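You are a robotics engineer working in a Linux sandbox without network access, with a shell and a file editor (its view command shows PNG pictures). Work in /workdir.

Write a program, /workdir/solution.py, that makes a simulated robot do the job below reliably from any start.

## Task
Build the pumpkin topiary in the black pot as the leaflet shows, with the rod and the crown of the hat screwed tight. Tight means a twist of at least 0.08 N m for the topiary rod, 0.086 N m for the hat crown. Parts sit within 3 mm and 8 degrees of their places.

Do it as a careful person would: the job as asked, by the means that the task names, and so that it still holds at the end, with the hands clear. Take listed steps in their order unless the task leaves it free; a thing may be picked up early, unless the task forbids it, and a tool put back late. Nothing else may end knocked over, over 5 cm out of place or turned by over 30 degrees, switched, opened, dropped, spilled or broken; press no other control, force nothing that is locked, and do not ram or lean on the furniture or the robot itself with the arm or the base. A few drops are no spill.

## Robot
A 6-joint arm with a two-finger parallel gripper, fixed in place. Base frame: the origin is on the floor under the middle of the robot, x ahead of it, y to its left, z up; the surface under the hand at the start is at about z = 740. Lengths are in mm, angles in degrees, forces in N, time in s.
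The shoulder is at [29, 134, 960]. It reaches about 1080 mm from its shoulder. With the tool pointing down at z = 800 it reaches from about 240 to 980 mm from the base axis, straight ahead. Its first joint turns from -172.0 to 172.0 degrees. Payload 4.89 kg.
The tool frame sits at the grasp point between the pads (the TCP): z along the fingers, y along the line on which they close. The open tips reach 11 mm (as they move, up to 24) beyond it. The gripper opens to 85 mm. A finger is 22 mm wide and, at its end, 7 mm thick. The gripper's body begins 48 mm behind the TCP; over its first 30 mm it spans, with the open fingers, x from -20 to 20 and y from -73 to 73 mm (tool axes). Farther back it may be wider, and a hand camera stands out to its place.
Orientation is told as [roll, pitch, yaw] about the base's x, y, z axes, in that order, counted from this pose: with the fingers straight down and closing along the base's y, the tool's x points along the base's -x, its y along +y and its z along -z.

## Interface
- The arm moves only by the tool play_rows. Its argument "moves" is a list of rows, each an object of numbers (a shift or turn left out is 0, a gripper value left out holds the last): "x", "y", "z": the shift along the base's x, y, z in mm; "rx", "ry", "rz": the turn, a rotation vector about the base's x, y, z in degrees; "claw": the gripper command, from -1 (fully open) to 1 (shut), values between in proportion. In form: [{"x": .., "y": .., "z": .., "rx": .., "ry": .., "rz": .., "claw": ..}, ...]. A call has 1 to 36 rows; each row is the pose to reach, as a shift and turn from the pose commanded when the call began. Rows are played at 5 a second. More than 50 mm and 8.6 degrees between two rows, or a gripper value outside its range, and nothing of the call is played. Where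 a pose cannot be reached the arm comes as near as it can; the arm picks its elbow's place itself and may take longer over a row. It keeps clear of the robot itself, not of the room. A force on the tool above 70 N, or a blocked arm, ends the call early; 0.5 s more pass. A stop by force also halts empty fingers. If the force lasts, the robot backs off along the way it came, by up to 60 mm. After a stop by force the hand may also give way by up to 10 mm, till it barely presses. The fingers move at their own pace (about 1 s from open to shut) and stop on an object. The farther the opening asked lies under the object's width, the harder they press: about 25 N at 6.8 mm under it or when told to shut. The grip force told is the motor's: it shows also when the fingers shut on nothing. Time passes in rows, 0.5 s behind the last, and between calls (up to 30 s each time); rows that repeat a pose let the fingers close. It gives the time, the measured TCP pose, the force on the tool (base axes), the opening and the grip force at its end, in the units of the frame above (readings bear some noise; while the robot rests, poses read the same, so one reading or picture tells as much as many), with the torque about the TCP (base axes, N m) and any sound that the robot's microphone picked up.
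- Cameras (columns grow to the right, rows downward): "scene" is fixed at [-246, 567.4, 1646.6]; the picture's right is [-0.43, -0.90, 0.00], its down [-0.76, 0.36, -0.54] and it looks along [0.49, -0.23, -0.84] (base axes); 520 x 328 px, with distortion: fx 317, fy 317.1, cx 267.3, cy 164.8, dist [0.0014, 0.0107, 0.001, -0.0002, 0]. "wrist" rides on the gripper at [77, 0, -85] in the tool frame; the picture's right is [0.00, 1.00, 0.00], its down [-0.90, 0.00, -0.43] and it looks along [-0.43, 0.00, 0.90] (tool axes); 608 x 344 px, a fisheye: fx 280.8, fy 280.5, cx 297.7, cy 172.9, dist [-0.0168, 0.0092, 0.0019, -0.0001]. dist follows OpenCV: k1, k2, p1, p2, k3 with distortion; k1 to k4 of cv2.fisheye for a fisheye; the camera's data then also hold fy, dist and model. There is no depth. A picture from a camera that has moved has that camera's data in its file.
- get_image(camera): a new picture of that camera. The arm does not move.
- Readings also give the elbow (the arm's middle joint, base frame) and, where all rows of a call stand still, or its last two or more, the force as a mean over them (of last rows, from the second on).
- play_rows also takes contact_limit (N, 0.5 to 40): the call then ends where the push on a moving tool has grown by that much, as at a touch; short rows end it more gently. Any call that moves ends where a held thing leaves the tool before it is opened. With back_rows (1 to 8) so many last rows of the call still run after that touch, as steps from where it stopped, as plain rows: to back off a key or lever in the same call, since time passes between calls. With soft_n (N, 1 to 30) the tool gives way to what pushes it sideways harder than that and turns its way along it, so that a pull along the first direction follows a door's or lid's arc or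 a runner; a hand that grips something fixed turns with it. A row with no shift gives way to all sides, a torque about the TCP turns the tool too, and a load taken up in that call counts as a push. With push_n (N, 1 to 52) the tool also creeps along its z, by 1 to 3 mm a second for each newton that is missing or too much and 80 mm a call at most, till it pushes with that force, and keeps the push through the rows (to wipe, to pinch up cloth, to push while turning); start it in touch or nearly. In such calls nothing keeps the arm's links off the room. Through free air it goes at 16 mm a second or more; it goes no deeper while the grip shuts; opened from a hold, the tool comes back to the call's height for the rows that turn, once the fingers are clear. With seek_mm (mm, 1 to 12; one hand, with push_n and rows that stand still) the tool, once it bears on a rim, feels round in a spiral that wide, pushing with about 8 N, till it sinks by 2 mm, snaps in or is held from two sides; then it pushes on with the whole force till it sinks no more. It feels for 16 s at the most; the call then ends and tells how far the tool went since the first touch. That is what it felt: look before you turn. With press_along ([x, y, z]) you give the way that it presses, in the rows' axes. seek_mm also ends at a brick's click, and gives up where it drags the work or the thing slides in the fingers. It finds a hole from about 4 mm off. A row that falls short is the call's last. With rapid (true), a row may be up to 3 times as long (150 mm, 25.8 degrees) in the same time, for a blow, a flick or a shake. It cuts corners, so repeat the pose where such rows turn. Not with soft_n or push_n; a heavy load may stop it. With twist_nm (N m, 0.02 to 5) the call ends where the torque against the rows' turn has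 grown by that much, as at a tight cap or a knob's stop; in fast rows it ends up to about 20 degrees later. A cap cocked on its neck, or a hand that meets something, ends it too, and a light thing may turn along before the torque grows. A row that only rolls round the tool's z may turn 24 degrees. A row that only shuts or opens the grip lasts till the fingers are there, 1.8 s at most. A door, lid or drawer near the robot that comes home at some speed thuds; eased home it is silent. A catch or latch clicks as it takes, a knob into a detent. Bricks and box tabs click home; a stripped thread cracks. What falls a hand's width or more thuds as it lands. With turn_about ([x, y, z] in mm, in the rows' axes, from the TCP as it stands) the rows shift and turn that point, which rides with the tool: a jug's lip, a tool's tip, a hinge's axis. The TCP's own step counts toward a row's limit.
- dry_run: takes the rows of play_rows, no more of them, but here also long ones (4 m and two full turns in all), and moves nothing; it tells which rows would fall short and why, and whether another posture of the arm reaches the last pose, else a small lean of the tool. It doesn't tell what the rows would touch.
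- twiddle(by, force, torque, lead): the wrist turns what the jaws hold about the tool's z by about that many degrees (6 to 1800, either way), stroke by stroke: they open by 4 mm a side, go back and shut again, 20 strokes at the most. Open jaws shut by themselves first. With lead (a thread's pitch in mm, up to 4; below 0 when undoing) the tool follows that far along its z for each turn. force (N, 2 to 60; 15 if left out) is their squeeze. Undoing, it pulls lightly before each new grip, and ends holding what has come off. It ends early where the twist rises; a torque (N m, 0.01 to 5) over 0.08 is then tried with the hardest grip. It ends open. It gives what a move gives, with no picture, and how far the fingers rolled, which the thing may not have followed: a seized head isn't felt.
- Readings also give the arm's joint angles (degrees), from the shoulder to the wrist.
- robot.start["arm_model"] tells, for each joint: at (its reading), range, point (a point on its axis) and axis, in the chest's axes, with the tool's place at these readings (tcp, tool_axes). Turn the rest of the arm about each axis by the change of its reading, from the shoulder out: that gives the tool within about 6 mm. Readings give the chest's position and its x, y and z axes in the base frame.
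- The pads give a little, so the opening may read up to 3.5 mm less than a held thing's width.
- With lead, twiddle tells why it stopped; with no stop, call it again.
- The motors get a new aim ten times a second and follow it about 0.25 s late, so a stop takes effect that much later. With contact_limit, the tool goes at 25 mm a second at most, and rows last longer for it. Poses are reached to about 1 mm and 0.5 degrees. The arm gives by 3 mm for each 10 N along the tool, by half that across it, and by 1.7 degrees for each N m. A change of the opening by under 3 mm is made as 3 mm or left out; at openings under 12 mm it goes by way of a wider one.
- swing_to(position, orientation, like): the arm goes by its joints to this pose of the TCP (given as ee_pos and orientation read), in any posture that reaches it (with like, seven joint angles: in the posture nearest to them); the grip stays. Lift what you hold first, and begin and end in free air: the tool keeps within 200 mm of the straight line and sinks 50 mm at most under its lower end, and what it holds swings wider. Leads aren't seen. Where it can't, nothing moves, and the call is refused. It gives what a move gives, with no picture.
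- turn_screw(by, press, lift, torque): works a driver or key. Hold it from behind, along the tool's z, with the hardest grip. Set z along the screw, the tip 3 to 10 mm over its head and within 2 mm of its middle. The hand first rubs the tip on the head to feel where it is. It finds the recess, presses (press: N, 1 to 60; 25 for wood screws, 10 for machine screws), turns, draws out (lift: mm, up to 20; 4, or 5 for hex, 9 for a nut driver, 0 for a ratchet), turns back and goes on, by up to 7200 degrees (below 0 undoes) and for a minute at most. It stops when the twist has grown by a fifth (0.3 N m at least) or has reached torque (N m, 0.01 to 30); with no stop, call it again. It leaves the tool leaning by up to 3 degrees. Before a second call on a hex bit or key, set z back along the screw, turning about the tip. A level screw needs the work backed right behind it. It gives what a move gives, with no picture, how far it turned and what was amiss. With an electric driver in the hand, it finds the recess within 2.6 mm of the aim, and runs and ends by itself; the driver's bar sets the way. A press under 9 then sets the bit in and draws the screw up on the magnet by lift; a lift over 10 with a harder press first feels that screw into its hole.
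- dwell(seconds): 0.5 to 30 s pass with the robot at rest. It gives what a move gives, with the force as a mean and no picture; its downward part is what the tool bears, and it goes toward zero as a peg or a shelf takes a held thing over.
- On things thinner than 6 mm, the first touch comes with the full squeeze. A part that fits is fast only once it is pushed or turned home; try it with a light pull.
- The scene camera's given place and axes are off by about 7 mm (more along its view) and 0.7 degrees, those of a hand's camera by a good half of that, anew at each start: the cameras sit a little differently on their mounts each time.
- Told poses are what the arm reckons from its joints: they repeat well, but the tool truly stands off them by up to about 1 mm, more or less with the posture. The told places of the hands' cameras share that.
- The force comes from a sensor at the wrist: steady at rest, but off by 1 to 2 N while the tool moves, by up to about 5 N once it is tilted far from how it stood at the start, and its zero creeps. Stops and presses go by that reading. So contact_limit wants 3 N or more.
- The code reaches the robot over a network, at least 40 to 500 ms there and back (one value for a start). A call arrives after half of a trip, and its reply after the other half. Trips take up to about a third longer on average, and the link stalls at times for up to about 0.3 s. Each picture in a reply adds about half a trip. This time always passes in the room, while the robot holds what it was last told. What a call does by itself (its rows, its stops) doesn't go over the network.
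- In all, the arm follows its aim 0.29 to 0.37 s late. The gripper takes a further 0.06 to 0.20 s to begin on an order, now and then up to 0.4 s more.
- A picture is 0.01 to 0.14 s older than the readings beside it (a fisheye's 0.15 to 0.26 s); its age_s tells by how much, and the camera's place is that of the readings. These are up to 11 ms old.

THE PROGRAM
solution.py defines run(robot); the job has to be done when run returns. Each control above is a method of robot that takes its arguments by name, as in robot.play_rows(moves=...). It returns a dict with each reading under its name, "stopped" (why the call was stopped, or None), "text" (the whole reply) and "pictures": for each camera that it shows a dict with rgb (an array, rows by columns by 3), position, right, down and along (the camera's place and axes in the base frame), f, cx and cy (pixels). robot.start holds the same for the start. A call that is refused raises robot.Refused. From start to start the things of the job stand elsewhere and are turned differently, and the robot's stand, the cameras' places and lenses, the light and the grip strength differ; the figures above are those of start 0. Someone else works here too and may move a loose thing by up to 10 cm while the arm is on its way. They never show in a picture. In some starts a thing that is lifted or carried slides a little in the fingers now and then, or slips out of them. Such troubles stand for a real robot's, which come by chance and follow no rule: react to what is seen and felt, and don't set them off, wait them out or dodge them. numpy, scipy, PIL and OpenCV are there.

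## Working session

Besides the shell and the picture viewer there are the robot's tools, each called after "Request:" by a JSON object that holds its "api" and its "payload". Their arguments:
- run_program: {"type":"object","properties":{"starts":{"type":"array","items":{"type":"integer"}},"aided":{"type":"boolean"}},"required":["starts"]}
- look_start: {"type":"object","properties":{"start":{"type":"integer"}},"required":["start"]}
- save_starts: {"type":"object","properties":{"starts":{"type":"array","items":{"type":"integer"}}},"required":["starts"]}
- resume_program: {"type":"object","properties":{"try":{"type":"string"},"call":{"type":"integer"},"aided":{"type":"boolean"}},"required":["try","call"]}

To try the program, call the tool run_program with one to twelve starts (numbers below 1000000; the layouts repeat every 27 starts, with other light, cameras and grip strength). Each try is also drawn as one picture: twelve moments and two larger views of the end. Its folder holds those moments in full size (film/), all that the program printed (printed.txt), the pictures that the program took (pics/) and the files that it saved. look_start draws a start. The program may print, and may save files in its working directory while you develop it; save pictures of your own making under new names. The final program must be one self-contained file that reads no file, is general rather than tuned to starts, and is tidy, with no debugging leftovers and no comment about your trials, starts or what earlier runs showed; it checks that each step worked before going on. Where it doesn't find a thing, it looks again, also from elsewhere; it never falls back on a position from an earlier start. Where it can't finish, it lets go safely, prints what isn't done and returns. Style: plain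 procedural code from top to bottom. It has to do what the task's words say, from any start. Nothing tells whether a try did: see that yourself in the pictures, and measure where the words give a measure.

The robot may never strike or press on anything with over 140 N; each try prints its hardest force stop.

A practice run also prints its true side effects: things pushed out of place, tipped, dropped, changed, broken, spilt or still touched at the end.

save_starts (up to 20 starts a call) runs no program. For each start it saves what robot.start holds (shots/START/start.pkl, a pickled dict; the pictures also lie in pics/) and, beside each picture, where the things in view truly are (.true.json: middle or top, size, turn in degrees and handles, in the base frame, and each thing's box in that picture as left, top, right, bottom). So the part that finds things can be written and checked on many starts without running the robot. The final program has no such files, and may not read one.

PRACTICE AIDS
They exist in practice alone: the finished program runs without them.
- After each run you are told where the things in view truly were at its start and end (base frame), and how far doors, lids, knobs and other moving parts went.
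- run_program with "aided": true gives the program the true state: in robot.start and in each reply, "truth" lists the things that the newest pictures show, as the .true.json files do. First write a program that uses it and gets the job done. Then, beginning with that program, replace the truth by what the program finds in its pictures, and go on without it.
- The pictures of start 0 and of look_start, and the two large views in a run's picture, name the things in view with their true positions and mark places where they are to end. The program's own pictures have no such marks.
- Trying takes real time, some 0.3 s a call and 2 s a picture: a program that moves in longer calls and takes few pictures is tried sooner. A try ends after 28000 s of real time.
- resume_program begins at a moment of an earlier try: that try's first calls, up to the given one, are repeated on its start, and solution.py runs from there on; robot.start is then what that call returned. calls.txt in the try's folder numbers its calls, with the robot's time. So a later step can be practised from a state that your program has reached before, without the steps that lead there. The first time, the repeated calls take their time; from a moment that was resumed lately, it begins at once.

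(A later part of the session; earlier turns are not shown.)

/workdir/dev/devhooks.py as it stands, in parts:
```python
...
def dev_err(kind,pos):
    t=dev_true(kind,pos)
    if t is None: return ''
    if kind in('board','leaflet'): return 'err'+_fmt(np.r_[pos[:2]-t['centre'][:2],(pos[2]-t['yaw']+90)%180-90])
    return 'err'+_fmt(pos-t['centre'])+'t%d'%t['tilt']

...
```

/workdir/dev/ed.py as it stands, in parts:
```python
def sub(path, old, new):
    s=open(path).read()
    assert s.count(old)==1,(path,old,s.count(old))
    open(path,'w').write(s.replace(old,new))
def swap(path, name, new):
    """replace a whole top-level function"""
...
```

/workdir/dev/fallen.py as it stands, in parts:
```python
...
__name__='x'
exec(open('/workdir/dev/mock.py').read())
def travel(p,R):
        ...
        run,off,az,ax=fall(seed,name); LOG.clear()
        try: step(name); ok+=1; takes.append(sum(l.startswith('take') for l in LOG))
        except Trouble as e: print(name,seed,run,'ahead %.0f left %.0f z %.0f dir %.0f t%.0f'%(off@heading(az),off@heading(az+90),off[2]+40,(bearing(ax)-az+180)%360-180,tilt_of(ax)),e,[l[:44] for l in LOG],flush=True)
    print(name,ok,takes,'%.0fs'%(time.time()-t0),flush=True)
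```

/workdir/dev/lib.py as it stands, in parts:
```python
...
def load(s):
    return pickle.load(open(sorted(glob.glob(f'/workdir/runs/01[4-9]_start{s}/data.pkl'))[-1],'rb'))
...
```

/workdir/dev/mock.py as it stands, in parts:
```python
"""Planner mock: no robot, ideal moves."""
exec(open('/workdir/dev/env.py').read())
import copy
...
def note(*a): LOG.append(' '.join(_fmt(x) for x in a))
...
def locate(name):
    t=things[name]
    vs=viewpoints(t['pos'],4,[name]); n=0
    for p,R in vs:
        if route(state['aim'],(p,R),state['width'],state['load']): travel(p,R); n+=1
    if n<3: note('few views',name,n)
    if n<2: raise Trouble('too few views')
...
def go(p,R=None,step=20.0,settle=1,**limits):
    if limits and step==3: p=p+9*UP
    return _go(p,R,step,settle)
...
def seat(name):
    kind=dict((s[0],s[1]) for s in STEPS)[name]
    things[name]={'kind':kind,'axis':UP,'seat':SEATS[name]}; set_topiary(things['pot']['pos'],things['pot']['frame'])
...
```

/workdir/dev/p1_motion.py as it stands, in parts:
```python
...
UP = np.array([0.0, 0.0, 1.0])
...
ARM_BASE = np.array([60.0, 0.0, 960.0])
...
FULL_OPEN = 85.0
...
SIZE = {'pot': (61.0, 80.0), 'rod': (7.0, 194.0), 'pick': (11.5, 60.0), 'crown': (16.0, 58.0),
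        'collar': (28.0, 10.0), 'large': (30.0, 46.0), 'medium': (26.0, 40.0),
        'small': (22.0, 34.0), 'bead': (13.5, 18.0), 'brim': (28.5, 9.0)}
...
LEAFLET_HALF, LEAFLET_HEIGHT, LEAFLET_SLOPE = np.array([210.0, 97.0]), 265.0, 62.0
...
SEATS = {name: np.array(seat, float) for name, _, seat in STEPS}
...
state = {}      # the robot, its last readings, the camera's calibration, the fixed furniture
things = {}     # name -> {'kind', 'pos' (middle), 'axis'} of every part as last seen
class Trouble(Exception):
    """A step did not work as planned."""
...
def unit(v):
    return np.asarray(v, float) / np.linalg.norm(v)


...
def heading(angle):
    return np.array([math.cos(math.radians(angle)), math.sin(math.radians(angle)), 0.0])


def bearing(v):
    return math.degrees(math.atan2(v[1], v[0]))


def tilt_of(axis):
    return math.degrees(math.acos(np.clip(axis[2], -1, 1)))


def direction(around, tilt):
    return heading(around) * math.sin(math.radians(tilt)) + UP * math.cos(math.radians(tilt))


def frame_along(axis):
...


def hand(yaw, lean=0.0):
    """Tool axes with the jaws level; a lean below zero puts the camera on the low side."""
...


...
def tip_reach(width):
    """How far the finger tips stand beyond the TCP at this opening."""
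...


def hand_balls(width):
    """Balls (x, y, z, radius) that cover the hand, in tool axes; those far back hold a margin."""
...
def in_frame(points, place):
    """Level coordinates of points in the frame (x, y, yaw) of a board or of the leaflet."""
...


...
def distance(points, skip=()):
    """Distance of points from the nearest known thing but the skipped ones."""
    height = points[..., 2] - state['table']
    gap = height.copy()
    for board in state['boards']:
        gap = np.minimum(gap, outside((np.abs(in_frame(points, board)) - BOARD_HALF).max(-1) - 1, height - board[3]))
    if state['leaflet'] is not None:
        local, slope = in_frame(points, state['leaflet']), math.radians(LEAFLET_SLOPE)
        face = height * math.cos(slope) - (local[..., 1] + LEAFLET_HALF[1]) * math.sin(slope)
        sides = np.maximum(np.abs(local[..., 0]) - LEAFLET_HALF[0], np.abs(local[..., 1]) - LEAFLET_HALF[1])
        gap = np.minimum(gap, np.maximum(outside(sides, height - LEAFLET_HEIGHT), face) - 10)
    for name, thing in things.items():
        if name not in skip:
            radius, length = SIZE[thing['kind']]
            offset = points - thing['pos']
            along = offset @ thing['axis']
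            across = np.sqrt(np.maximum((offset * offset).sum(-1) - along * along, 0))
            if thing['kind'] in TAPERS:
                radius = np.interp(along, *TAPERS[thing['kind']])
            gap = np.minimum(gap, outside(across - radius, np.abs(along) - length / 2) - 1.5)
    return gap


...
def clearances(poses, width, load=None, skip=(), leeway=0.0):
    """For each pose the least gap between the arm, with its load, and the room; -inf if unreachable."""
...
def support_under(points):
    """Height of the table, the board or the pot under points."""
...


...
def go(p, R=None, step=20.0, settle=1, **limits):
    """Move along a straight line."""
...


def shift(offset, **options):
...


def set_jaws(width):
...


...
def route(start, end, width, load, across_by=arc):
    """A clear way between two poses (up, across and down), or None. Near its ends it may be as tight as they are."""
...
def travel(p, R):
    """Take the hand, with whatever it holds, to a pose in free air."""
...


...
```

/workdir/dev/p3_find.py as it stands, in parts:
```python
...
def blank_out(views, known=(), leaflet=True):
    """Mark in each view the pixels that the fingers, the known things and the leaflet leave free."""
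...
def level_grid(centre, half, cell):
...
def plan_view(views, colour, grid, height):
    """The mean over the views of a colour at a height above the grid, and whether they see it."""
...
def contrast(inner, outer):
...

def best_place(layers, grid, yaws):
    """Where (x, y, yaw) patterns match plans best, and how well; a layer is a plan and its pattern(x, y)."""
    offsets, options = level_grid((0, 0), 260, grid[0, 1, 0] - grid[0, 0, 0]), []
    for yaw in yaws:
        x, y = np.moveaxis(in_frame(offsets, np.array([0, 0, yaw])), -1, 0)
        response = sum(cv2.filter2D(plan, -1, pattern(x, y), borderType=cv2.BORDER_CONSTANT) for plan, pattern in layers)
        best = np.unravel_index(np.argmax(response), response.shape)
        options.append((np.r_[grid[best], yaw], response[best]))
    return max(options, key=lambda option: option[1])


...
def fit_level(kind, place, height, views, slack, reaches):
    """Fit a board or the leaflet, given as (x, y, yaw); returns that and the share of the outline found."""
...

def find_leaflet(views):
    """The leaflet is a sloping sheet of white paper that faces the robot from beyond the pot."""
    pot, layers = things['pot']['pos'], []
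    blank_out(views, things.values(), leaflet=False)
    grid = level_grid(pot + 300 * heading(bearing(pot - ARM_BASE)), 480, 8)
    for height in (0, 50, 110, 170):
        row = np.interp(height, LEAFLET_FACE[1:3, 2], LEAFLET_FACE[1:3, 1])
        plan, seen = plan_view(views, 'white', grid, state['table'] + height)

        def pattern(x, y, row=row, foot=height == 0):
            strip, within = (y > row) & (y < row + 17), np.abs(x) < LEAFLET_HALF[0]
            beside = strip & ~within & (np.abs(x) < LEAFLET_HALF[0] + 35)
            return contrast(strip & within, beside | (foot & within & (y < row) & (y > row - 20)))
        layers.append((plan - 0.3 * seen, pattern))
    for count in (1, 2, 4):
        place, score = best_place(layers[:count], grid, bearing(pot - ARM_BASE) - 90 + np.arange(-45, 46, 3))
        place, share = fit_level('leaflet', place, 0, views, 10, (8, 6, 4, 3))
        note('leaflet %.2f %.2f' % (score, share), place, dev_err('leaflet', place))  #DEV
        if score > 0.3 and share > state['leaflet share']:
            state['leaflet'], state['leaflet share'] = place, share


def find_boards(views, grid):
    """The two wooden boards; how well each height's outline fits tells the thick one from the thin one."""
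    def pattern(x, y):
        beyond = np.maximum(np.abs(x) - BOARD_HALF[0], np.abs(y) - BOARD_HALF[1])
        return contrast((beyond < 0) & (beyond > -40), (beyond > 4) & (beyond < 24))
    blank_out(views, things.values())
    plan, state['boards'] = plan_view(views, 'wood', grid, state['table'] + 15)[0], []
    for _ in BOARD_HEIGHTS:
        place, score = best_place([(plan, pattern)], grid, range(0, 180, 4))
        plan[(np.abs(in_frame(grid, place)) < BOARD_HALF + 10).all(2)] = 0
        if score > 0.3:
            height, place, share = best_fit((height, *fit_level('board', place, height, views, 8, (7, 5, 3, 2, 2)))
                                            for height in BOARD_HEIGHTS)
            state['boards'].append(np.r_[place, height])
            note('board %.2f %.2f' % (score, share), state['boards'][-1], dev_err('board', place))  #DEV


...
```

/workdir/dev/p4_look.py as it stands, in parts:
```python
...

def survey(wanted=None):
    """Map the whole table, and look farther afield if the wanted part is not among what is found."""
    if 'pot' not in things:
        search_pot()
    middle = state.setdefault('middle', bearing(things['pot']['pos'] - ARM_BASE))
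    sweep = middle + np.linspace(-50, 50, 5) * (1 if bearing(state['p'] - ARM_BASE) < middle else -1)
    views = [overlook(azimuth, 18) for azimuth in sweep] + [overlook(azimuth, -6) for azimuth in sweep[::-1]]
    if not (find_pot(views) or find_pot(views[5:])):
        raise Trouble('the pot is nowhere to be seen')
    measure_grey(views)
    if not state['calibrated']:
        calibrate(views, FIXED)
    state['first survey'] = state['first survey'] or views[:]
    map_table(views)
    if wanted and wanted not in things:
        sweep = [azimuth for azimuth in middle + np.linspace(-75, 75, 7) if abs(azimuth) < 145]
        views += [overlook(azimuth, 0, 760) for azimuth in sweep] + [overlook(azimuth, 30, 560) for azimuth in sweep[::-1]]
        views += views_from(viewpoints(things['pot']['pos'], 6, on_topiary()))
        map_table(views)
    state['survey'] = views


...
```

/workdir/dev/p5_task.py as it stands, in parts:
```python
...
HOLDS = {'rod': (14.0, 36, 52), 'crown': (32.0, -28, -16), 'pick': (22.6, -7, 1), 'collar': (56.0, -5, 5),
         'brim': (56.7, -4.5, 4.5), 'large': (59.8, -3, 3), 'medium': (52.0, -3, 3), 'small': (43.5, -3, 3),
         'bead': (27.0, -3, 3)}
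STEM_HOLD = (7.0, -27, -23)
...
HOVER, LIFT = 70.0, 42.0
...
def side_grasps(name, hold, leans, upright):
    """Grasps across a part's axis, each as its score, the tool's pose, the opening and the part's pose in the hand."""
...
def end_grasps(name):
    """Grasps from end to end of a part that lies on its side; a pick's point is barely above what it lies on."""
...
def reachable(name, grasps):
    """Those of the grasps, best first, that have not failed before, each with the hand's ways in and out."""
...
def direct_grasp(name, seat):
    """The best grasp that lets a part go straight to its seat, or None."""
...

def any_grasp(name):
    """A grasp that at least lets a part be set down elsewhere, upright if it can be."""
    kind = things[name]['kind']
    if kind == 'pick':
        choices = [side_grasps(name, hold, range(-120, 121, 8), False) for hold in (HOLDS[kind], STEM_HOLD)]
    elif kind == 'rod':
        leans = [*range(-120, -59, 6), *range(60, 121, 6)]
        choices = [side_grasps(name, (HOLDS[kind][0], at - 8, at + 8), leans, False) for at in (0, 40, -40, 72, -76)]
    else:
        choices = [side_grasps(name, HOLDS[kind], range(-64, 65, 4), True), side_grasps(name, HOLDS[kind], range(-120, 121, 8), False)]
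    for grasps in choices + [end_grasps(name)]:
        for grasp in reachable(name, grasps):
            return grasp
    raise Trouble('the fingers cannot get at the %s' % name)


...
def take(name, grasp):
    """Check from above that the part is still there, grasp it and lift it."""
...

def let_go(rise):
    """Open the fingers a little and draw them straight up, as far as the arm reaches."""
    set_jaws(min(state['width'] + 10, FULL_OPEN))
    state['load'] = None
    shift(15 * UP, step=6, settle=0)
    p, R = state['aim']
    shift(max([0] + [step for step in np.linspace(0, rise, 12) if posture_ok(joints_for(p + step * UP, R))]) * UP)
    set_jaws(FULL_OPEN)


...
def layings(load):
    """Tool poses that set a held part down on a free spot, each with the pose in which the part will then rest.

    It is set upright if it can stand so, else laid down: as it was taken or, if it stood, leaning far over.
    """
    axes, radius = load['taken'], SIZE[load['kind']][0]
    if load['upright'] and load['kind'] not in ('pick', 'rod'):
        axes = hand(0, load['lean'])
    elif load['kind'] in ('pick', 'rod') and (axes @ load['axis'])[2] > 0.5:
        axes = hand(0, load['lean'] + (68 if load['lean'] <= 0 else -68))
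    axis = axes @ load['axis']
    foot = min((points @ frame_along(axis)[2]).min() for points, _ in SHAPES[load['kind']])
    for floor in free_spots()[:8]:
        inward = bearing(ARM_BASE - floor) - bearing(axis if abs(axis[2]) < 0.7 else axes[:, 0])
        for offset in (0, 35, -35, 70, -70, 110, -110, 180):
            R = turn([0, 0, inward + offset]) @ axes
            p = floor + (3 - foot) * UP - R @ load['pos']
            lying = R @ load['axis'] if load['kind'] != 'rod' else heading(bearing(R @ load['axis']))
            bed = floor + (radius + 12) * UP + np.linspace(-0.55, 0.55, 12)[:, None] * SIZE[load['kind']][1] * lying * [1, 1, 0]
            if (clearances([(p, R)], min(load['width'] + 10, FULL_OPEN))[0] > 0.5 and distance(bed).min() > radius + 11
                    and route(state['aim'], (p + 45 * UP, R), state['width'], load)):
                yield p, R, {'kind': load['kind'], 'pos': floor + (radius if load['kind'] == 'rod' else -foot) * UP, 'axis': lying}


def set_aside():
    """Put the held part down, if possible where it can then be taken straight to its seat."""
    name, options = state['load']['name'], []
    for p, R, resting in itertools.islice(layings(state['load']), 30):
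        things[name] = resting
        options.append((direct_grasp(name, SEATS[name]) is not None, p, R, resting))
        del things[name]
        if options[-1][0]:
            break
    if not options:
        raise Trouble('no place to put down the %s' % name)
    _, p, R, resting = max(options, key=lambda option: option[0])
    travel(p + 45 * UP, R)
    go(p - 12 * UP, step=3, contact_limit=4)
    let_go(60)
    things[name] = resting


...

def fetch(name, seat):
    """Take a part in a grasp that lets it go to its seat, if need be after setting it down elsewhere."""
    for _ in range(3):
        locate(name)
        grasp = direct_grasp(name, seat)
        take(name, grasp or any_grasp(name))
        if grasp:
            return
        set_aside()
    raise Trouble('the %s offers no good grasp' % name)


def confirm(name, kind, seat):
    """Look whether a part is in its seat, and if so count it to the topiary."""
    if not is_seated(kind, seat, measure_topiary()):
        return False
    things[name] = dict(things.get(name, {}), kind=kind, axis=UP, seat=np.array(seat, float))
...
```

```bash
cd /workdir && cat > /tmp/e.py <<'E'
import sys; sys.path.insert(0,'/workdir/dev')
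from ed import *
P='/workdir/dev/p3_find.py'
swap(P,'best_place','''def best_place(plan, pattern, grid, yaws):
    """Where (x, y, yaw) a pattern(x, y) matches a plan best, and how well."""
    offsets, options = level_grid((0, 0), 260, grid[0, 1, 0] - grid[0, 0, 0]), []
    for yaw in yaws:
        x, y = np.moveaxis(in_frame(offsets, np.array([0, 0, yaw])), -1, 0)
        response = cv2.filter2D(plan, -1, pattern(x, y), borderType=cv2.BORDER_CONSTANT)
        best = np.unravel_index(np.argmax(response), response.shape)
        options.append((np.r_[grid[best], yaw], response[best]))
    return max(options, key=lambda option: option[1])
''')
swap(P,'find_leaflet','''def find_leaflet(views):
    """The leaflet is a sloping sheet of white paper that faces the robot from beyond the pot; its foot is sought."""
    def pattern(x, y):
        inward, beyond = y + LEAFLET_HALF[1], np.abs(x) - LEAFLET_HALF[0]
        strip = (inward > 0) & (inward < 17)
        return contrast(strip & (beyond < 0),
                        (strip & (beyond >= 0) & (beyond < 35)) | ((beyond < 0) & (inward < 0) & (inward > -20)))
    azimuth = bearing(things['pot']['pos'] - ARM_BASE)
    blank_out(views, things.values(), leaflet=False)
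    grid = level_grid(things['pot']['pos'] + 300 * heading(azimuth), 480, 8)
    plan, seen = plan_view(views, 'white', grid, state['table'])
    place, score = best_place(plan - 0.3 * seen, pattern, grid, azimuth - 90 + np.arange(-45, 46, 3))
    place, share = fit_level('leaflet', place, 0, views, 10, (8, 6, 4, 3))
    note('leaflet %.2f %.2f' % (score, share), place, dev_err('leaflet', place))  #DEV
    if score > 0.2 and share > state['leaflet share']:
        state['leaflet'], state['leaflet share'] = place, share
''')
sub(P,"best_place([(plan, pattern)], grid,","best_place(plan, pattern, grid,")
P='/workdir/dev/p4_look.py'
sub(P,"    if wanted and wanted not in things:","    if wanted not in things or state['leaflet share'] < 0.35:")
sub(P,"def survey(wanted=None):","def survey(wanted):")
sub('/workdir/dev/p1_motion.py',"LEAFLET_HEIGHT), face) - 10)","LEAFLET_HEIGHT), face) - 6)")
P='/workdir/dev/p5_task.py'
swap(P,'any_grasp','''def can_stand(load):
    """Whether a held part can be set upright on the table without the hand touching that first."""
    balls = hand_balls(min(load['width'] + 10, FULL_OPEN))
    return (load['upright'] and load['kind'] not in ('pick', 'rod')
            and ((balls[:, :3] - load['pos']) @ load['axis'] - balls[:, 3]).min() > -SIZE[load['kind']][1] / 2 - 2)


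def standing_grasp(name):
    """The best grasp that lets a part be set upright elsewhere, or None."""
    grasps = side_grasps(name, HOLDS[things[name]['kind']], range(-64, 65, 4), True)
    return next(reachable(name, [grasp for grasp in grasps if can_stand(grasp[4])]), None)


def any_grasp(name):
    """A grasp that at least lets a part be laid down elsewhere, or None."""
    kind = things[name]['kind']
    holds, leans = [HOLDS[kind]] + [STEM_HOLD] * (kind == 'pick'), range(-120, 121, 8)
    if kind == 'rod':
        holds = [(HOLDS[kind][0], middle - 8, middle + 8) for middle in (0, 40, -40, 72, -76)]
        leans = [lean for lean in leans if abs(lean) > 60]
    choices = [side_grasps(name, hold, leans, False) for hold in holds] + [end_grasps(name)]
    return next(itertools.chain(*(reachable(name, grasps) for grasps in choices)), None)


def pushes(name):
    """Ways to push a part towards open ground with the shut fingers: a score, the tool's first pose, the direction."""
    thing = things[name]
    body = np.vstack([points for points, _ in SHAPES[thing['kind']]]) @ frame_along(thing['axis']).T
    floor = np.r_[thing['pos'][:2], support_under(thing['pos'])]
    for around in range(0, 360, 15):
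        way = heading(around)
        gaps = [distance(thing['pos'] + body[body[:, 2] > body[:, 2].min() + 5] + step * way, [name]).min()
                for step in (0, 8, 16, 28, 40)]
        if min(gaps) < min(gaps[0], 2) - 1 or support_under(floor + 50 * way) != floor[2]:
            continue
        room = distance(floor + 40 * way + np.array([[60], [85]]) * UP, [name]).min() + 8 * way @ unit(floor - ARM_BASE)
        for yaw, lean in itertools.product(range(around, around + 360, 45), (0, 20, -20, 40, -40)):
            R = hand(yaw, lean)
            p = floor + ((body @ way).min() - 18) * way + (2.5 + abs(lean) / 6) * UP - tip_reach(0) * R[:, 2]
            down = [(p - step * R[:, 2], R) for step in (0, 20, 40, HOVER)]
            along = [(p + step * way - back * R[:, 2], R) for step, back in ((18, 0), (36, 0), (54, 0), (44, 35), (44, HOVER))]
            if clearances(down, 0).min() > 1 and clearances(along, 0, skip=[name]).min() > 1:
                yield room - abs(lean) / 5 - 4 * (yaw - around) % 90 / 45, p, R, way
''')
sub(P,'''def let_go(rise):''','''def nudge(name):
    """Push a part that the fingers cannot get round a little way towards open ground."""
    for _, p, R, way in sorted(pushes(name), key=lambda option: -option[0]):
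        if route(state['aim'], (p - HOVER * R[:, 2], R), FULL_OPEN, None):
            note('nudge', name, way, tilt_of(-R[:, 2]))  #DEV
            travel(p - HOVER * R[:, 2], R)
            set_jaws(0)
            if not go(p, step=5, contact_limit=5):
                go(p + 54 * way, step=3, contact_limit=6)
                shift(-10 * way)
                things[name]['pos'] = things[name]['pos'] + 40 * way
            shift(-HOVER * R[:, 2], step=10)
            set_jaws(FULL_OPEN)
            return
    raise Trouble('the fingers cannot get at the %s' % name)


def let_go(rise):''')
sub(P,"- 4 * (yaw - around) % 90 / 45,","- (yaw - around) % 90 / 10,")
sub(P,"    if load['upright'] and load['kind'] not in ('pick', 'rod'):\n        axes","    if can_stand(load):\n        axes")
sub(P,'''    """Put the held part down, if possible where it can then be taken straight to its seat."""''','''    """Put the held part down, if possible where it can then be taken straight to its seat, or else be set upright."""''')
sub(P,'''        options.append((direct_grasp(name, SEATS[name]) is not None, p, R, resting))
        del things[name]
        if options[-1][0]:
            break
''','''        options.append((2 if direct_grasp(name, SEATS[name]) else 1 if standing_grasp(name) else 0, p, R, resting))
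        del things[name]
        if options[-1][0] == 2:
            break
''')
swap(P,'fetch','''def fetch(name, seat):
    """Take a part in a grasp that lets it go to its seat, if need be after moving it to where that can be done."""
    for _ in range(6):
        locate(name)
        grasp = direct_grasp(name, seat)
        if grasp:
            take(name, grasp)
            return
        grasp = standing_grasp(name) or any_grasp(name)
        if grasp:
            take(name, grasp)
            set_aside()
        else:
            nudge(name)
    raise Trouble('the %s offers no good grasp' % name)
''')
sub('/workdir/dev/mock.py',"    if limits and step==3: p=p+9*UP","    if limits and step==3 and state['load']: p=p+9*UP")
E
python3 /tmp/e.py; sed -i "s/takes.append(sum(l.startswith('take') for l in LOG))/takes.append(''.join(l[0] for l in LOG if l[0] in 'tn'))/; s/print(name,ok,takes,/print(name,ok,' '.join(takes),/" dev/fallen.py; (timeout 570 python3 dev/fallen.py 0 50 'hat crown' > /tmp/f1.txt 2>&1 &  timeout 570 python3 dev/fallen.py 0 50 'second pick' 'second bead' > /tmp/f2.txt 2>&1; wait); cat /tmp/f1.txt /tmp/f2.txt | cut -c1-260
```

```text
second pick 50 tt tt ntt t t tt tt tt tt t tt tt tt tt tt t t tt tt tt t t tt t t tt tt t t tt tt tt nnnntt t t t tt tt t t t tt tt t tt tt t tt tt tt 146s
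```

```bash
cd /workdir; ls; wc -l dev/p*.py; cat dev/p1_motion.py
```

```text
dev
dev_bak1
dev_bak2
dev_bak3
pics
runs
shots
solution.py
start0
  449 dev/p1_motion.py
  199 dev/p2_fit.py
  306 dev/p3_find.py
  150 dev/p4_look.py
  642 dev/p5_task.py
   10 dev/pics.py
 1756 total
"""Build the pumpkin topiary in the black pot, in the order of the leaflet.

Lengths are in mm, angles in degrees and forces in N, all in the base frame.
"""
import itertools
import math

import cv2
import numpy as np
from scipy.ndimage import map_coordinates
from scipy.spatial.transform import Rotation

UP = np.array([0.0, 0.0, 1.0])
HAND_DOWN = np.diag([-1.0, 1.0, -1.0])

# The arm: shoulder height on the first axis, link lengths, sideways offset of the wrist.
ARM_BASE = np.array([60.0, 0.0, 960.0])
UPPER_ARM, FOREARM, WRIST_SIDE, WRIST_LINK, HAND_LENGTH = 425.0, 392.2, 133.8, 99.9, 242.0
CAMERA_AT = np.array([77.0, 0.0, -85.0])
CAMERA_AXES = np.array([[0.0, -0.903, -0.430], [1.0, 0.0, 0.0], [0.0, -0.430, 0.903]])
FULL_OPEN = 85.0
GAMMA = 2.2

# The parts: radius and length along their own axis; for tapering ones also heights and their radii.
SIZE = {'pot': (61.0, 80.0), 'rod': (7.0, 194.0), 'pick': (11.5, 60.0), 'crown': (16.0, 58.0),
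        'collar': (28.0, 10.0), 'large': (30.0, 46.0), 'medium': (26.0, 40.0),
        'small': (22.0, 34.0), 'bead': (13.5, 18.0), 'brim': (28.5, 9.0)}
TAPERS = {'pot': ([-40, 14, 16], [46, 55, 61]),
          'pick': ([-13, -11, 3, 30], [4, 11.5, 11.5, 2]), 'crown': ([-15, 29], [16, 2]),
          'large': ([-23, -10, 10, 23], [21, 30, 30, 21]), 'medium': ([-20, -9, 9, 20], [19, 26, 26, 19]),
          'small': ([-17, -8, 8, 17], [17, 22, 22, 17])}
BOARD_HALF, BOARD_HEIGHTS = np.array([99.5, 129.5]), (12.0, 26.0)
LEAFLET_HALF, LEAFLET_HEIGHT, LEAFLET_SLOPE = np.array([210.0, 97.0]), 265.0, 62.0
LEAFLET_FACE = np.array([[-210, -97, 0], [210, -97, 0], [210, 44, 265], [-210, 44, 265]], float)

# The leaflet's steps: the part's name, its kind, and where its middle ends in the frame of the pot.
POT_TOP, PICK_HOLE, ROD_SEAT, ROD_SUNK = 40.0, 47.0, 128.0, 22.0
STEPS = [('first pick', 'pick', (PICK_HOLE, 0, 50)), ('second pick', 'pick', (-PICK_HOLE, 0, 50)),
         ('rod', 'rod', (0, 0, ROD_SEAT)), ('leaf collar', 'collar', (0, 0, 45)),
         ('large pumpkin', 'large', (0, 0, 73)), ('first bead', 'bead', (0, 0, 105)),
         ('medium pumpkin', 'medium', (0, 0, 134)), ('second bead', 'bead', (0, 0, 163)),
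         ('small pumpkin', 'small', (0, 0, 189)), ('hat brim', 'brim', (0, 0, 210.5)),
         ('hat crown', 'crown', (0, 0, 244))]
SEATS = {name: np.array(seat, float) for name, _, seat in STEPS}
SCREWED = ('rod', 'crown')
RINGS = ('collar', 'large', 'bead', 'medium', 'small', 'brim')
LOWEST_JOINTS, HIGHEST_JOINTS = np.array([-160, -16, 14, 0, 18, -168]), np.array([160, 105, 154, 262, 141, 168])
FIXED = 0.001   # the slack of a quantity that a fit may not change

state = {}      # the robot, its last readings, the camera's calibration, the fixed furniture
things = {}     # name -> {'kind', 'pos' (middle), 'axis'} of every part as last seen


class Trouble(Exception):
    """A step did not work as planned."""


# ---------------------------------------------------------------- geometry

def unit(v):
    return np.asarray(v, float) / np.linalg.norm(v)


def turn(vector):
    return Rotation.from_rotvec(vector, degrees=True).as_matrix()


def turn_between(a, b):
    return Rotation.from_matrix(b @ a.T).as_rotvec(degrees=True)


def heading(angle):
    return np.array([math.cos(math.radians(angle)), math.sin(math.radians(angle)), 0.0])


def bearing(v):
    return math.degrees(math.atan2(v[1], v[0]))


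def tilt_of(axis):
    return math.degrees(math.acos(np.clip(axis[2], -1, 1)))


def direction(around, tilt):
    return heading(around) * math.sin(math.radians(tilt)) + UP * math.cos(math.radians(tilt))


def frame_along(axis):
    x = unit(np.cross([0.01, 1.0, 0.02], axis))
    return np.column_stack([x, np.cross(axis, x), axis])


def hand(yaw, lean=0.0):
    """Tool axes with the jaws level; a lean below zero puts the camera on the low side."""
    ahead, side = heading(yaw), heading(yaw + 90)
    c, s = math.cos(math.radians(lean)), math.sin(math.radians(lean))
    return np.column_stack([-ahead * c + UP * s, side, -ahead * s - UP * c])


# ---------------------------------------------------------------- arm model

def joints_for(p, R):
    """The six joint angles of the elbow-up posture, or None if out of reach."""
    z = R[:, 2]
    wrist = p - HAND_LENGTH * z - ARM_BASE
    radius = math.hypot(wrist[0], wrist[1])
    if radius < WRIST_SIDE + 20:
        return None
    q1 = bearing(wrist) - math.degrees(math.asin(WRIST_SIDE / radius))
    ahead, side = heading(q1), heading(q1 + 90)
    link = np.cross(z, side)
    sine = np.linalg.norm(link)
    if sine < 0.05:
        return None
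    link /= sine
    u, v = (wrist - WRIST_LINK * link) @ ahead, wrist[2] - WRIST_LINK * link[2]
    bend = (u * u + v * v - UPPER_ARM ** 2 - FOREARM ** 2) / (2 * UPPER_ARM * FOREARM)
    if not -1 < bend < 1.04:
        return None
    q3 = math.acos(min(bend, 1.0))
    q2 = math.atan2(u, v) - math.atan2(FOREARM * math.sin(q3), UPPER_ARM + FOREARM * bend)
    q4 = (math.degrees(q2 + q3 - math.atan2(link @ ahead, link[2])) + 170) % 360 - 80
    q5, q6 = math.atan2(sine, z @ side), math.atan2(R[:, 1] @ link, -R[:, 0] @ link)
    return np.array([q1, math.degrees(q2), math.degrees(q3), q4, math.degrees(q5), math.degrees(q6)])


def arm_at(q):
    """The tool's pose at these joint angles, and balls (x, y, z, radius) round wrist and forearm."""
    q2, q3, q4, q5, q6 = np.radians(q[1:])
    ahead, side = heading(q[0]), heading(q[0] + 90)
    upper, fore, link = (ahead * math.sin(a) + UP * math.cos(a)
                         for a in (q2, q2 + q3, q2 + q3 - q4 + math.pi / 2))
    end = ARM_BASE + UPPER_ARM * upper + FOREARM * fore
    corner = end + WRIST_SIDE * side
    wrist = corner + WRIST_LINK * link
    z = side * math.cos(q5) + np.cross(side, link) * math.sin(q5)
    x = -link * math.cos(q6) - np.cross(z, link) * math.sin(q6)
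    centres = [wrist, wrist - 30 * z, corner, corner - 30 * link, end + 67 * side, end, end - 20 * side,
               end - 70 * fore, end - 140 * fore, end - 210 * fore]
    return wrist + HAND_LENGTH * z, np.column_stack([x, np.cross(z, x), z]), np.c_[centres, np.full(10, 62.0)]


def overrun(q):
    """By how much a posture leaves the range that is safe from singular postures, the stand and the forearm."""
    if q is None:
        return math.inf
    return max(0.0, (LOWEST_JOINTS - q).max(), (q - HIGHEST_JOINTS).max(), (q[0] - 65) / 3 - 15 - q[1],
               q[4] - HIGHEST_JOINTS[4] + max(40 - q[3], q[3] - 220))


def posture_ok(q, leeway=0.0):
    return q is not None and overrun(q) <= leeway


def tip_reach(width):
    """How far the finger tips stand beyond the TCP at this opening."""
    return 11 + 0.93 * (math.sqrt(57.15 ** 2 - (37.6 - (FULL_OPEN - width) / 2) ** 2) - 43.0)


def hand_balls(width):
    """Balls (x, y, z, radius) that cover the hand, in tool axes; those far back hold a margin."""
    tip, balls = tip_reach(width), []
    for s in (-1, 1):
        for x in (-11, 0, 11):
            balls += [(x, s * (width / 2 + y), tip - z, 0) for y in (0, 7) for z in (0, 8)]
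            balls += [(x * 0.8, s * (width / 2 + 12), tip - z, 0) for z in (5, 14, 23)]
            balls += [(x * 0.5, s * (width / 2 + 6), tip - z, 6) for z in (18, 28)]
        balls += [(0, s * (width / 2 + 11), tip - 44, 16), (0, s * (width / 4 + 40), -48, 20),
                  (0, s * 56, -74, 22), (0, s * 20, -72, 24), (-52, s * 14, -90, 8)]
    balls += [(x, y, -51, 3) for x in (-17, -6, 6, 17) for y in (-14, 0, 14)]
    balls += [(x, 0, z, 5) for x in (-15, 15) for z in (-62, -74)]
    balls += [(0, 0, z, 46) for z in (-122, -160, -198)]
    return np.array(balls + [(-38, 0, -107, 25), (83, 0, -103, 24), (55, 0, -118, 16)], float)


# ---------------------------------------------------------------- free space

def in_frame(points, place):
    """Level coordinates of points in the frame (x, y, yaw) of a board or of the leaflet."""
    return (points[..., :2] - place[:2]) @ np.column_stack([heading(place[2])[:2], heading(place[2] + 90)[:2]])


def outside(a, b):
    """Signed distance from a corner, given the signed distances from its two faces."""
    return np.hypot(np.maximum(a, 0), np.maximum(b, 0)) + np.minimum(np.maximum(a, b), 0)


def distance(points, skip=()):
    """Distance of points from the nearest known thing but the skipped ones."""
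    height = points[..., 2] - state['table']
    gap = height.copy()
    for board in state['boards']:
        gap = np.minimum(gap, outside((np.abs(in_frame(points, board)) - BOARD_HALF).max(-1) - 1, height - board[3]))
    if state['leaflet'] is not None:
        local, slope = in_frame(points, state['leaflet']), math.radians(LEAFLET_SLOPE)
        face = height * math.cos(slope) - (local[..., 1] + LEAFLET_HALF[1]) * math.sin(slope)
        sides = np.maximum(np.abs(local[..., 0]) - LEAFLET_HALF[0], np.abs(local[..., 1]) - LEAFLET_HALF[1])
        gap = np.minimum(gap, np.maximum(outside(sides, height - LEAFLET_HEIGHT), face) - 6)
    for name, thing in things.items():
        if name not in skip:
            radius, length = SIZE[thing['kind']]
            offset = points - thing['pos']
            along = offset @ thing['axis']
            across = np.sqrt(np.maximum((offset * offset).sum(-1) - along * along, 0))
            if thing['kind'] in TAPERS:
                radius = np.interp(along, *TAPERS[thing['kind']])
            gap = np.minimum(gap, outside(across - radius, np.abs(along) - length / 2) - 1.5)
    return gap


def load_balls(load):
    """Balls that cover a held part, in tool axes."""
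    radius, length = SIZE[load['kind']]
    if length < 2 * radius:
        spokes = np.linalg.svd(load['axis'][None])[2][1:]
        centres = [load['pos'] + (radius - length / 2) * heading(a)[:2] @ spokes for a in range(0, 360, 45)]
        return np.c_[centres, np.full(8, length / 2)]
    steps = np.linspace(4 - length / 2, length / 2 - 4, math.ceil(length / 11))
    radii = np.interp(steps, *TAPERS.get(load['kind'], ([0], [radius])))
    return np.c_[load['pos'] + steps[:, None] * load['axis'], np.minimum(radii, length / 2 + 2 - np.abs(steps))]


def clearances(poses, width, load=None, skip=(), leeway=0.0):
    """For each pose the least gap between the arm, with its load, and the room; -inf if unreachable."""
    balls = hand_balls(width) if load is None else np.vstack([hand_balls(width), load_balls(load)])
    gaps = np.full(len(poses), -np.inf)
    reached, bodies = [], []
    for i, (p, R) in enumerate(poses):
        q = joints_for(p, R)
        if posture_ok(q, leeway):
            reached.append(i)
            bodies.append(np.vstack([np.c_[p + balls[:, :3] @ R.T, balls[:, 3]], arm_at(q)[2]]))
    if reached:
        bodies = np.array(bodies)
        gaps[reached] = (distance(bodies[..., :3], skip) - bodies[..., 3]).min(1)
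    return gaps


def support_under(points):
    """Height of the table, the board or the pot under points."""
    boards = sum(board[3] * (np.abs(in_frame(points, board)) < BOARD_HALF).all(-1) for board in state['boards'])
    over_pot = np.linalg.norm(points[..., :2] - things['pot']['pos'][:2], axis=-1) < SIZE['pot'][0]
    return state['table'] + np.maximum(boards, SIZE['pot'][1] * over_pot)


# ---------------------------------------------------------------- moving

def take_readings(reply):
    state['reply'] = reply
    state['p'] = np.array(reply['ee_pos'], float)
    state['R'] = Rotation.from_euler('xyz', reply['orientation'], degrees=True).as_matrix() @ HAND_DOWN
    state['width'] = reply['grip_width']
    state['aim'] = (state['p'], state['R'])
    return reply


def rows_for(poses):
    p0, R0 = state['aim']
    return [dict(zip(('x', 'y', 'z', 'rx', 'ry', 'rz'), np.r_[p - p0, turn_between(R0, R)].tolist()),
                 claw=state['claw']) for p, R in poses]


def play(poses, **limits):
    """Play the poses as rows, if the arm can follow them. Returns True if a touch or twist limit ended them early."""
    for first in range(0, len(poses), 22):
        part = poses[first:first + 22]
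        start, rows = state['aim'][0], rows_for(part)
        if rows[0] != rows[-1] and state['robot'].dry_run(moves=rows).get('would fall short'):
            note(state['robot'].dry_run(moves=rows)['text'], state['reply']['joint angles'], joints_for(*part[-1]))  #DEV
            raise Trouble('the arm could not follow its way')
        reply = take_readings(state['robot'].play_rows(moves=rows, **limits))
        p, R = part[-1]
        if reply['stopped']:
            if limits and 'asked' in reply['stopped']:
                if 'contact_limit' in limits and np.linalg.norm(p - start) > 0.1:
                    line = unit(p - start)
                    state['aim'] = (start + line * ((state['p'] - start) @ line), R)
                return True
            raise Trouble(reply['stopped'])
        if 'out of reach' in reply['text']:
            note(reply['text'], reply['joint angles'], joints_for(p, R))  #DEV
            raise Trouble('the arm fell short of a pose')
        if 'push_n' not in limits:
            blend = 0.4 if np.linalg.norm(state['p'] - p) < 4 else 1.0
            state['aim'] = (p + blend * (state['p'] - p), turn(blend * turn_between(R, state['R'])) @ R)
    return False


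def line(start, end, step=35.0):
    shift, swing = end[0] - start[0], turn_between(start[1], end[1])
    count = max(1, math.ceil(np.linalg.norm(shift) / step), math.ceil(np.linalg.norm(swing) / 7.9))
    return [(start[0] + shift * f, turn(swing * f) @ start[1]) for f in np.arange(1, count + 1) / count]


def go(p, R=None, step=20.0, settle=1, **limits):
    """Move along a straight line."""
    end = (np.asarray(p, float), state['aim'][1] if R is None else R)
    return play(line(state['aim'], end, step) + [end] * settle, **limits)


def shift(offset, **options):
    return go(state['aim'][0] + offset, **options)


def set_jaws(width):
    state['claw'] = float(np.clip(1 - 2 * width / FULL_OPEN, -1, 1))
    play([state['aim']] * 3)


def arc(start, end):
    """Poses from start to end that turn the joints evenly, at an evenly changing height."""
    qa, qb = joints_for(*start), joints_for(*end)
    if qa is None or qb is None:
        return None
    count = max(1, math.ceil(np.abs(qb - qa).max() / 6.5), math.ceil(np.linalg.norm(end[0] - start[0]) / 30))
    while True:
        poses = [start]
        for f in np.arange(1, count + 1) / count:
            p, R, _ = arm_at(qa + f * (qb - qa))
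            poses.append((np.r_[p[:2], start[0][2] + f * (end[0][2] - start[0][2])], R))
        if all(np.linalg.norm(b[0] - a[0]) < 42 and np.linalg.norm(turn_between(a[1], b[1])) < 7.8
               for a, b in zip(poses, poses[1:])):
            return poses[1:]
        count += 1 + count // 5


def glide(start, end):
    """The straight line between two poses, if the joints can follow it smoothly."""
    poses = line(start, end, 25)
    joints = [joints_for(*pose) for pose in [start] + poses]
    return poses if all(q is not None for q in joints) and np.abs(np.diff(joints, axis=0)).max() < 11 else None


def raised(pose, height, drawn_in, righted):
    """The pose lifted to a height and, if asked, eased for the arm: drawn to a middle radius, or pointed down."""
    p = np.r_[pose[0][:2], height]
    if drawn_in:
        spoke = (p - ARM_BASE) * [1, 1, 0]
        p += unit(spoke) * np.clip(np.linalg.norm(spoke), 560, 700) - spoke
    return p, hand(bearing(pose[1][:, 1]) - 90) if righted else pose[1]


def route(start, end, width, load, across_by=arc):
    """A clear way between two poses (up, across and down), or None. Near its ends it may be as tight as they are."""
    leeway = 2.5 + overrun(joints_for(*start))
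    tight = np.clip(clearances([start, end], width, load, leeway=leeway), [-20, -6], 3) - 0.5
    top = max(start[0][2], end[0][2])
    for righted, drawn_in in itertools.product((False, True), repeat=2):
        for height in [top] + [z for z in state['table'] + np.array([110, 170, 230, 290, 340, 390]) if z > top]:
            a, b = (raised(pose, height, drawn_in, righted) for pose in (start, end))
            across = across_by(a, b)
            if across is None:
                continue
            up, down = line(start, a, 25), line(b, end, 25)
            reach = np.array([[np.linalg.norm(p - start[0]), np.linalg.norm(p - end[0])] for p, _ in across])
            needed = np.r_[np.full(len(up), tight[0]), np.minimum((np.maximum(tight, 0) + reach / 4).min(1), 22),
                           np.full(len(down), tight[1])]
            if (clearances(up + across + down, width, load, leeway=leeway) >= needed).all():
                return up + across + down
    return None


def lowered(pose, floor):
    """A pose of the loaded hand, lowered towards a floor as far as there is ample room."""
    poses = [(np.r_[pose[0][:2], z], pose[1]) for z in np.arange(pose[0][2], min(floor, pose[0][2]) - 1, -15)]
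    return poses[max(0, np.cumprod(clearances(poses, state['width'], state['load']) > 22).sum() - 1)]


def kept_low(start, poses):
    """The same way as seen from above, but as low as it may be."""
    floor = min(start[0][2], poses[-1][0][2])
    lows = [start[0][2]] + [lowered(pose, floor)[0][2] for pose in poses]
    way = [start] + [(np.r_[p[:2], min(p[2], max(lows[i:i + 3]))], R) for i, (p, R) in enumerate(poses)] + poses[-1:]
    return [pose for a, b in zip(way, way[1:]) if not (np.allclose(a[0], b[0]) and np.allclose(a[1], b[1]))
            for pose in line(a, b, 26)]


def hazard(poses):
    """How much harm a load would come to if it fell on a way: high up, tipped, or towards the table's near edge."""
    load, pot = state['load'], things['pot']['pos']
    middles = np.array([p + R @ load['pos'] for p, R in poses])
    tipped = np.array([tilt_of(R @ load['axis']) for _, R in poses]) * load['upright']
    towards_edge = (pot - middles) @ heading(bearing(pot - ARM_BASE))
    return (((middles[:, 2] - state['table']) ** 2 + 8 * tipped ** 2) * np.exp(towards_edge / 130)).sum()


def haul(start, end):
    """The safest way for a load: it stays low and rises only beside the end, on the best side."""
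    width, load = state['width'], state['load']
    stages, ways = [(end, [])], []
    for around in range(0, 360, 20) if end[0][2] > start[0][2] + 40 else ():
        stage = lowered((end[0] + 125 * heading(around), end[1]), start[0][2])
        last = clearances([stage], width, load)[0] > 22 and route(stage, end, width, load, glide)
        stages += [(stage, last)] if last else []
    for (stage, last), across_by in itertools.product(stages, (glide, arc)):
        first = route(start, stage, width, load, across_by)
        ways += [kept_low(start, first) + last] if first else []
    return min(ways, key=hazard, default=None)


def travel(p, R):
    """Take the hand, with whatever it holds, to a pose in free air."""
    poses = haul(state['aim'], (p, R)) if state['load'] else route(state['aim'], (p, R), state['width'], None)
    if poses is None:
        raise Trouble('no clear way for the arm')
    play(poses + [(p, R)] * 2)


def effort(p, R):
    """A measure of how far the joints have to turn to reach a pose."""
    return np.abs(joints_for(p, R) - joints_for(*state['aim'])) @ [1.0, 1.0, 1.0, 0.6, 0.6, 0.3]


# ---------------------------------------------------------------- viewpoints

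def open_sight(u, v):
    """Whether pixels of the wrist camera show the room rather than the open fingers or the lens's rim."""
    side = np.abs(u - 300)
    return ((v > 2) & (np.hypot(u - 298, v - 173) < 292)
            & ((v < 198) | ((side < 70) & (v < 315)) | ((side > 130) & (v < 198 + (side - 130) * 0.75))))


def viewpoints(target, count, skip):
    """Clear poses from which the wrist camera sees a point from well spread directions."""
    options = []
    for slant, reach, cost in ((34, 235, 0), (24, 290, 25), (18, 380, 50)):
        for around in range(0, 360, 20):
            eye = target + reach * direction(around, slant)
            sight = target + np.linspace(0.12, 1, 12)[:, None] * (eye - target)
            if distance(sight, skip).min() < 12:
                continue
            for swing, lean, extra in ((0, 0, 0), (50, 0, 12), (-50, 0, 12), (0, -15, 20), (55, -15, 30), (-55, -15, 30)):
                R = hand(around + 180 + swing, lean)
                x, y, z = (target - eye) @ R @ CAMERA_AXES
                if -0.38 < y / z < (0.3 if swing == 0 and state['load'] is None else -0.02) and abs(x / z) < 0.8:
                    options.append((eye - R @ CAMERA_AT, R, around, cost + extra))
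    gaps = clearances([o[:2] for o in options], state['width'], state['load'])
    options = [o for o, gap in zip(options, gaps) if gap > 14]
    costs = np.array([o[3] + 0.1 * effort(*o[:2]) for o in options])
    chosen, taken = [], []
    while options and len(chosen) < count:
        spread = [min([abs((o[2] - a + 180) % 360 - 180) for a in taken] + [120]) for o in options]
        best = options[int(np.argmax(spread - costs))]
        if best[2] in taken:
            break
        chosen.append(best)
        taken.append(best[2])
    sense = 1 if joints_for(*state['aim'])[5] < 0 else -1
    return sorted((o[:2] for o in chosen), key=lambda pose: sense * joints_for(*pose)[5])
```

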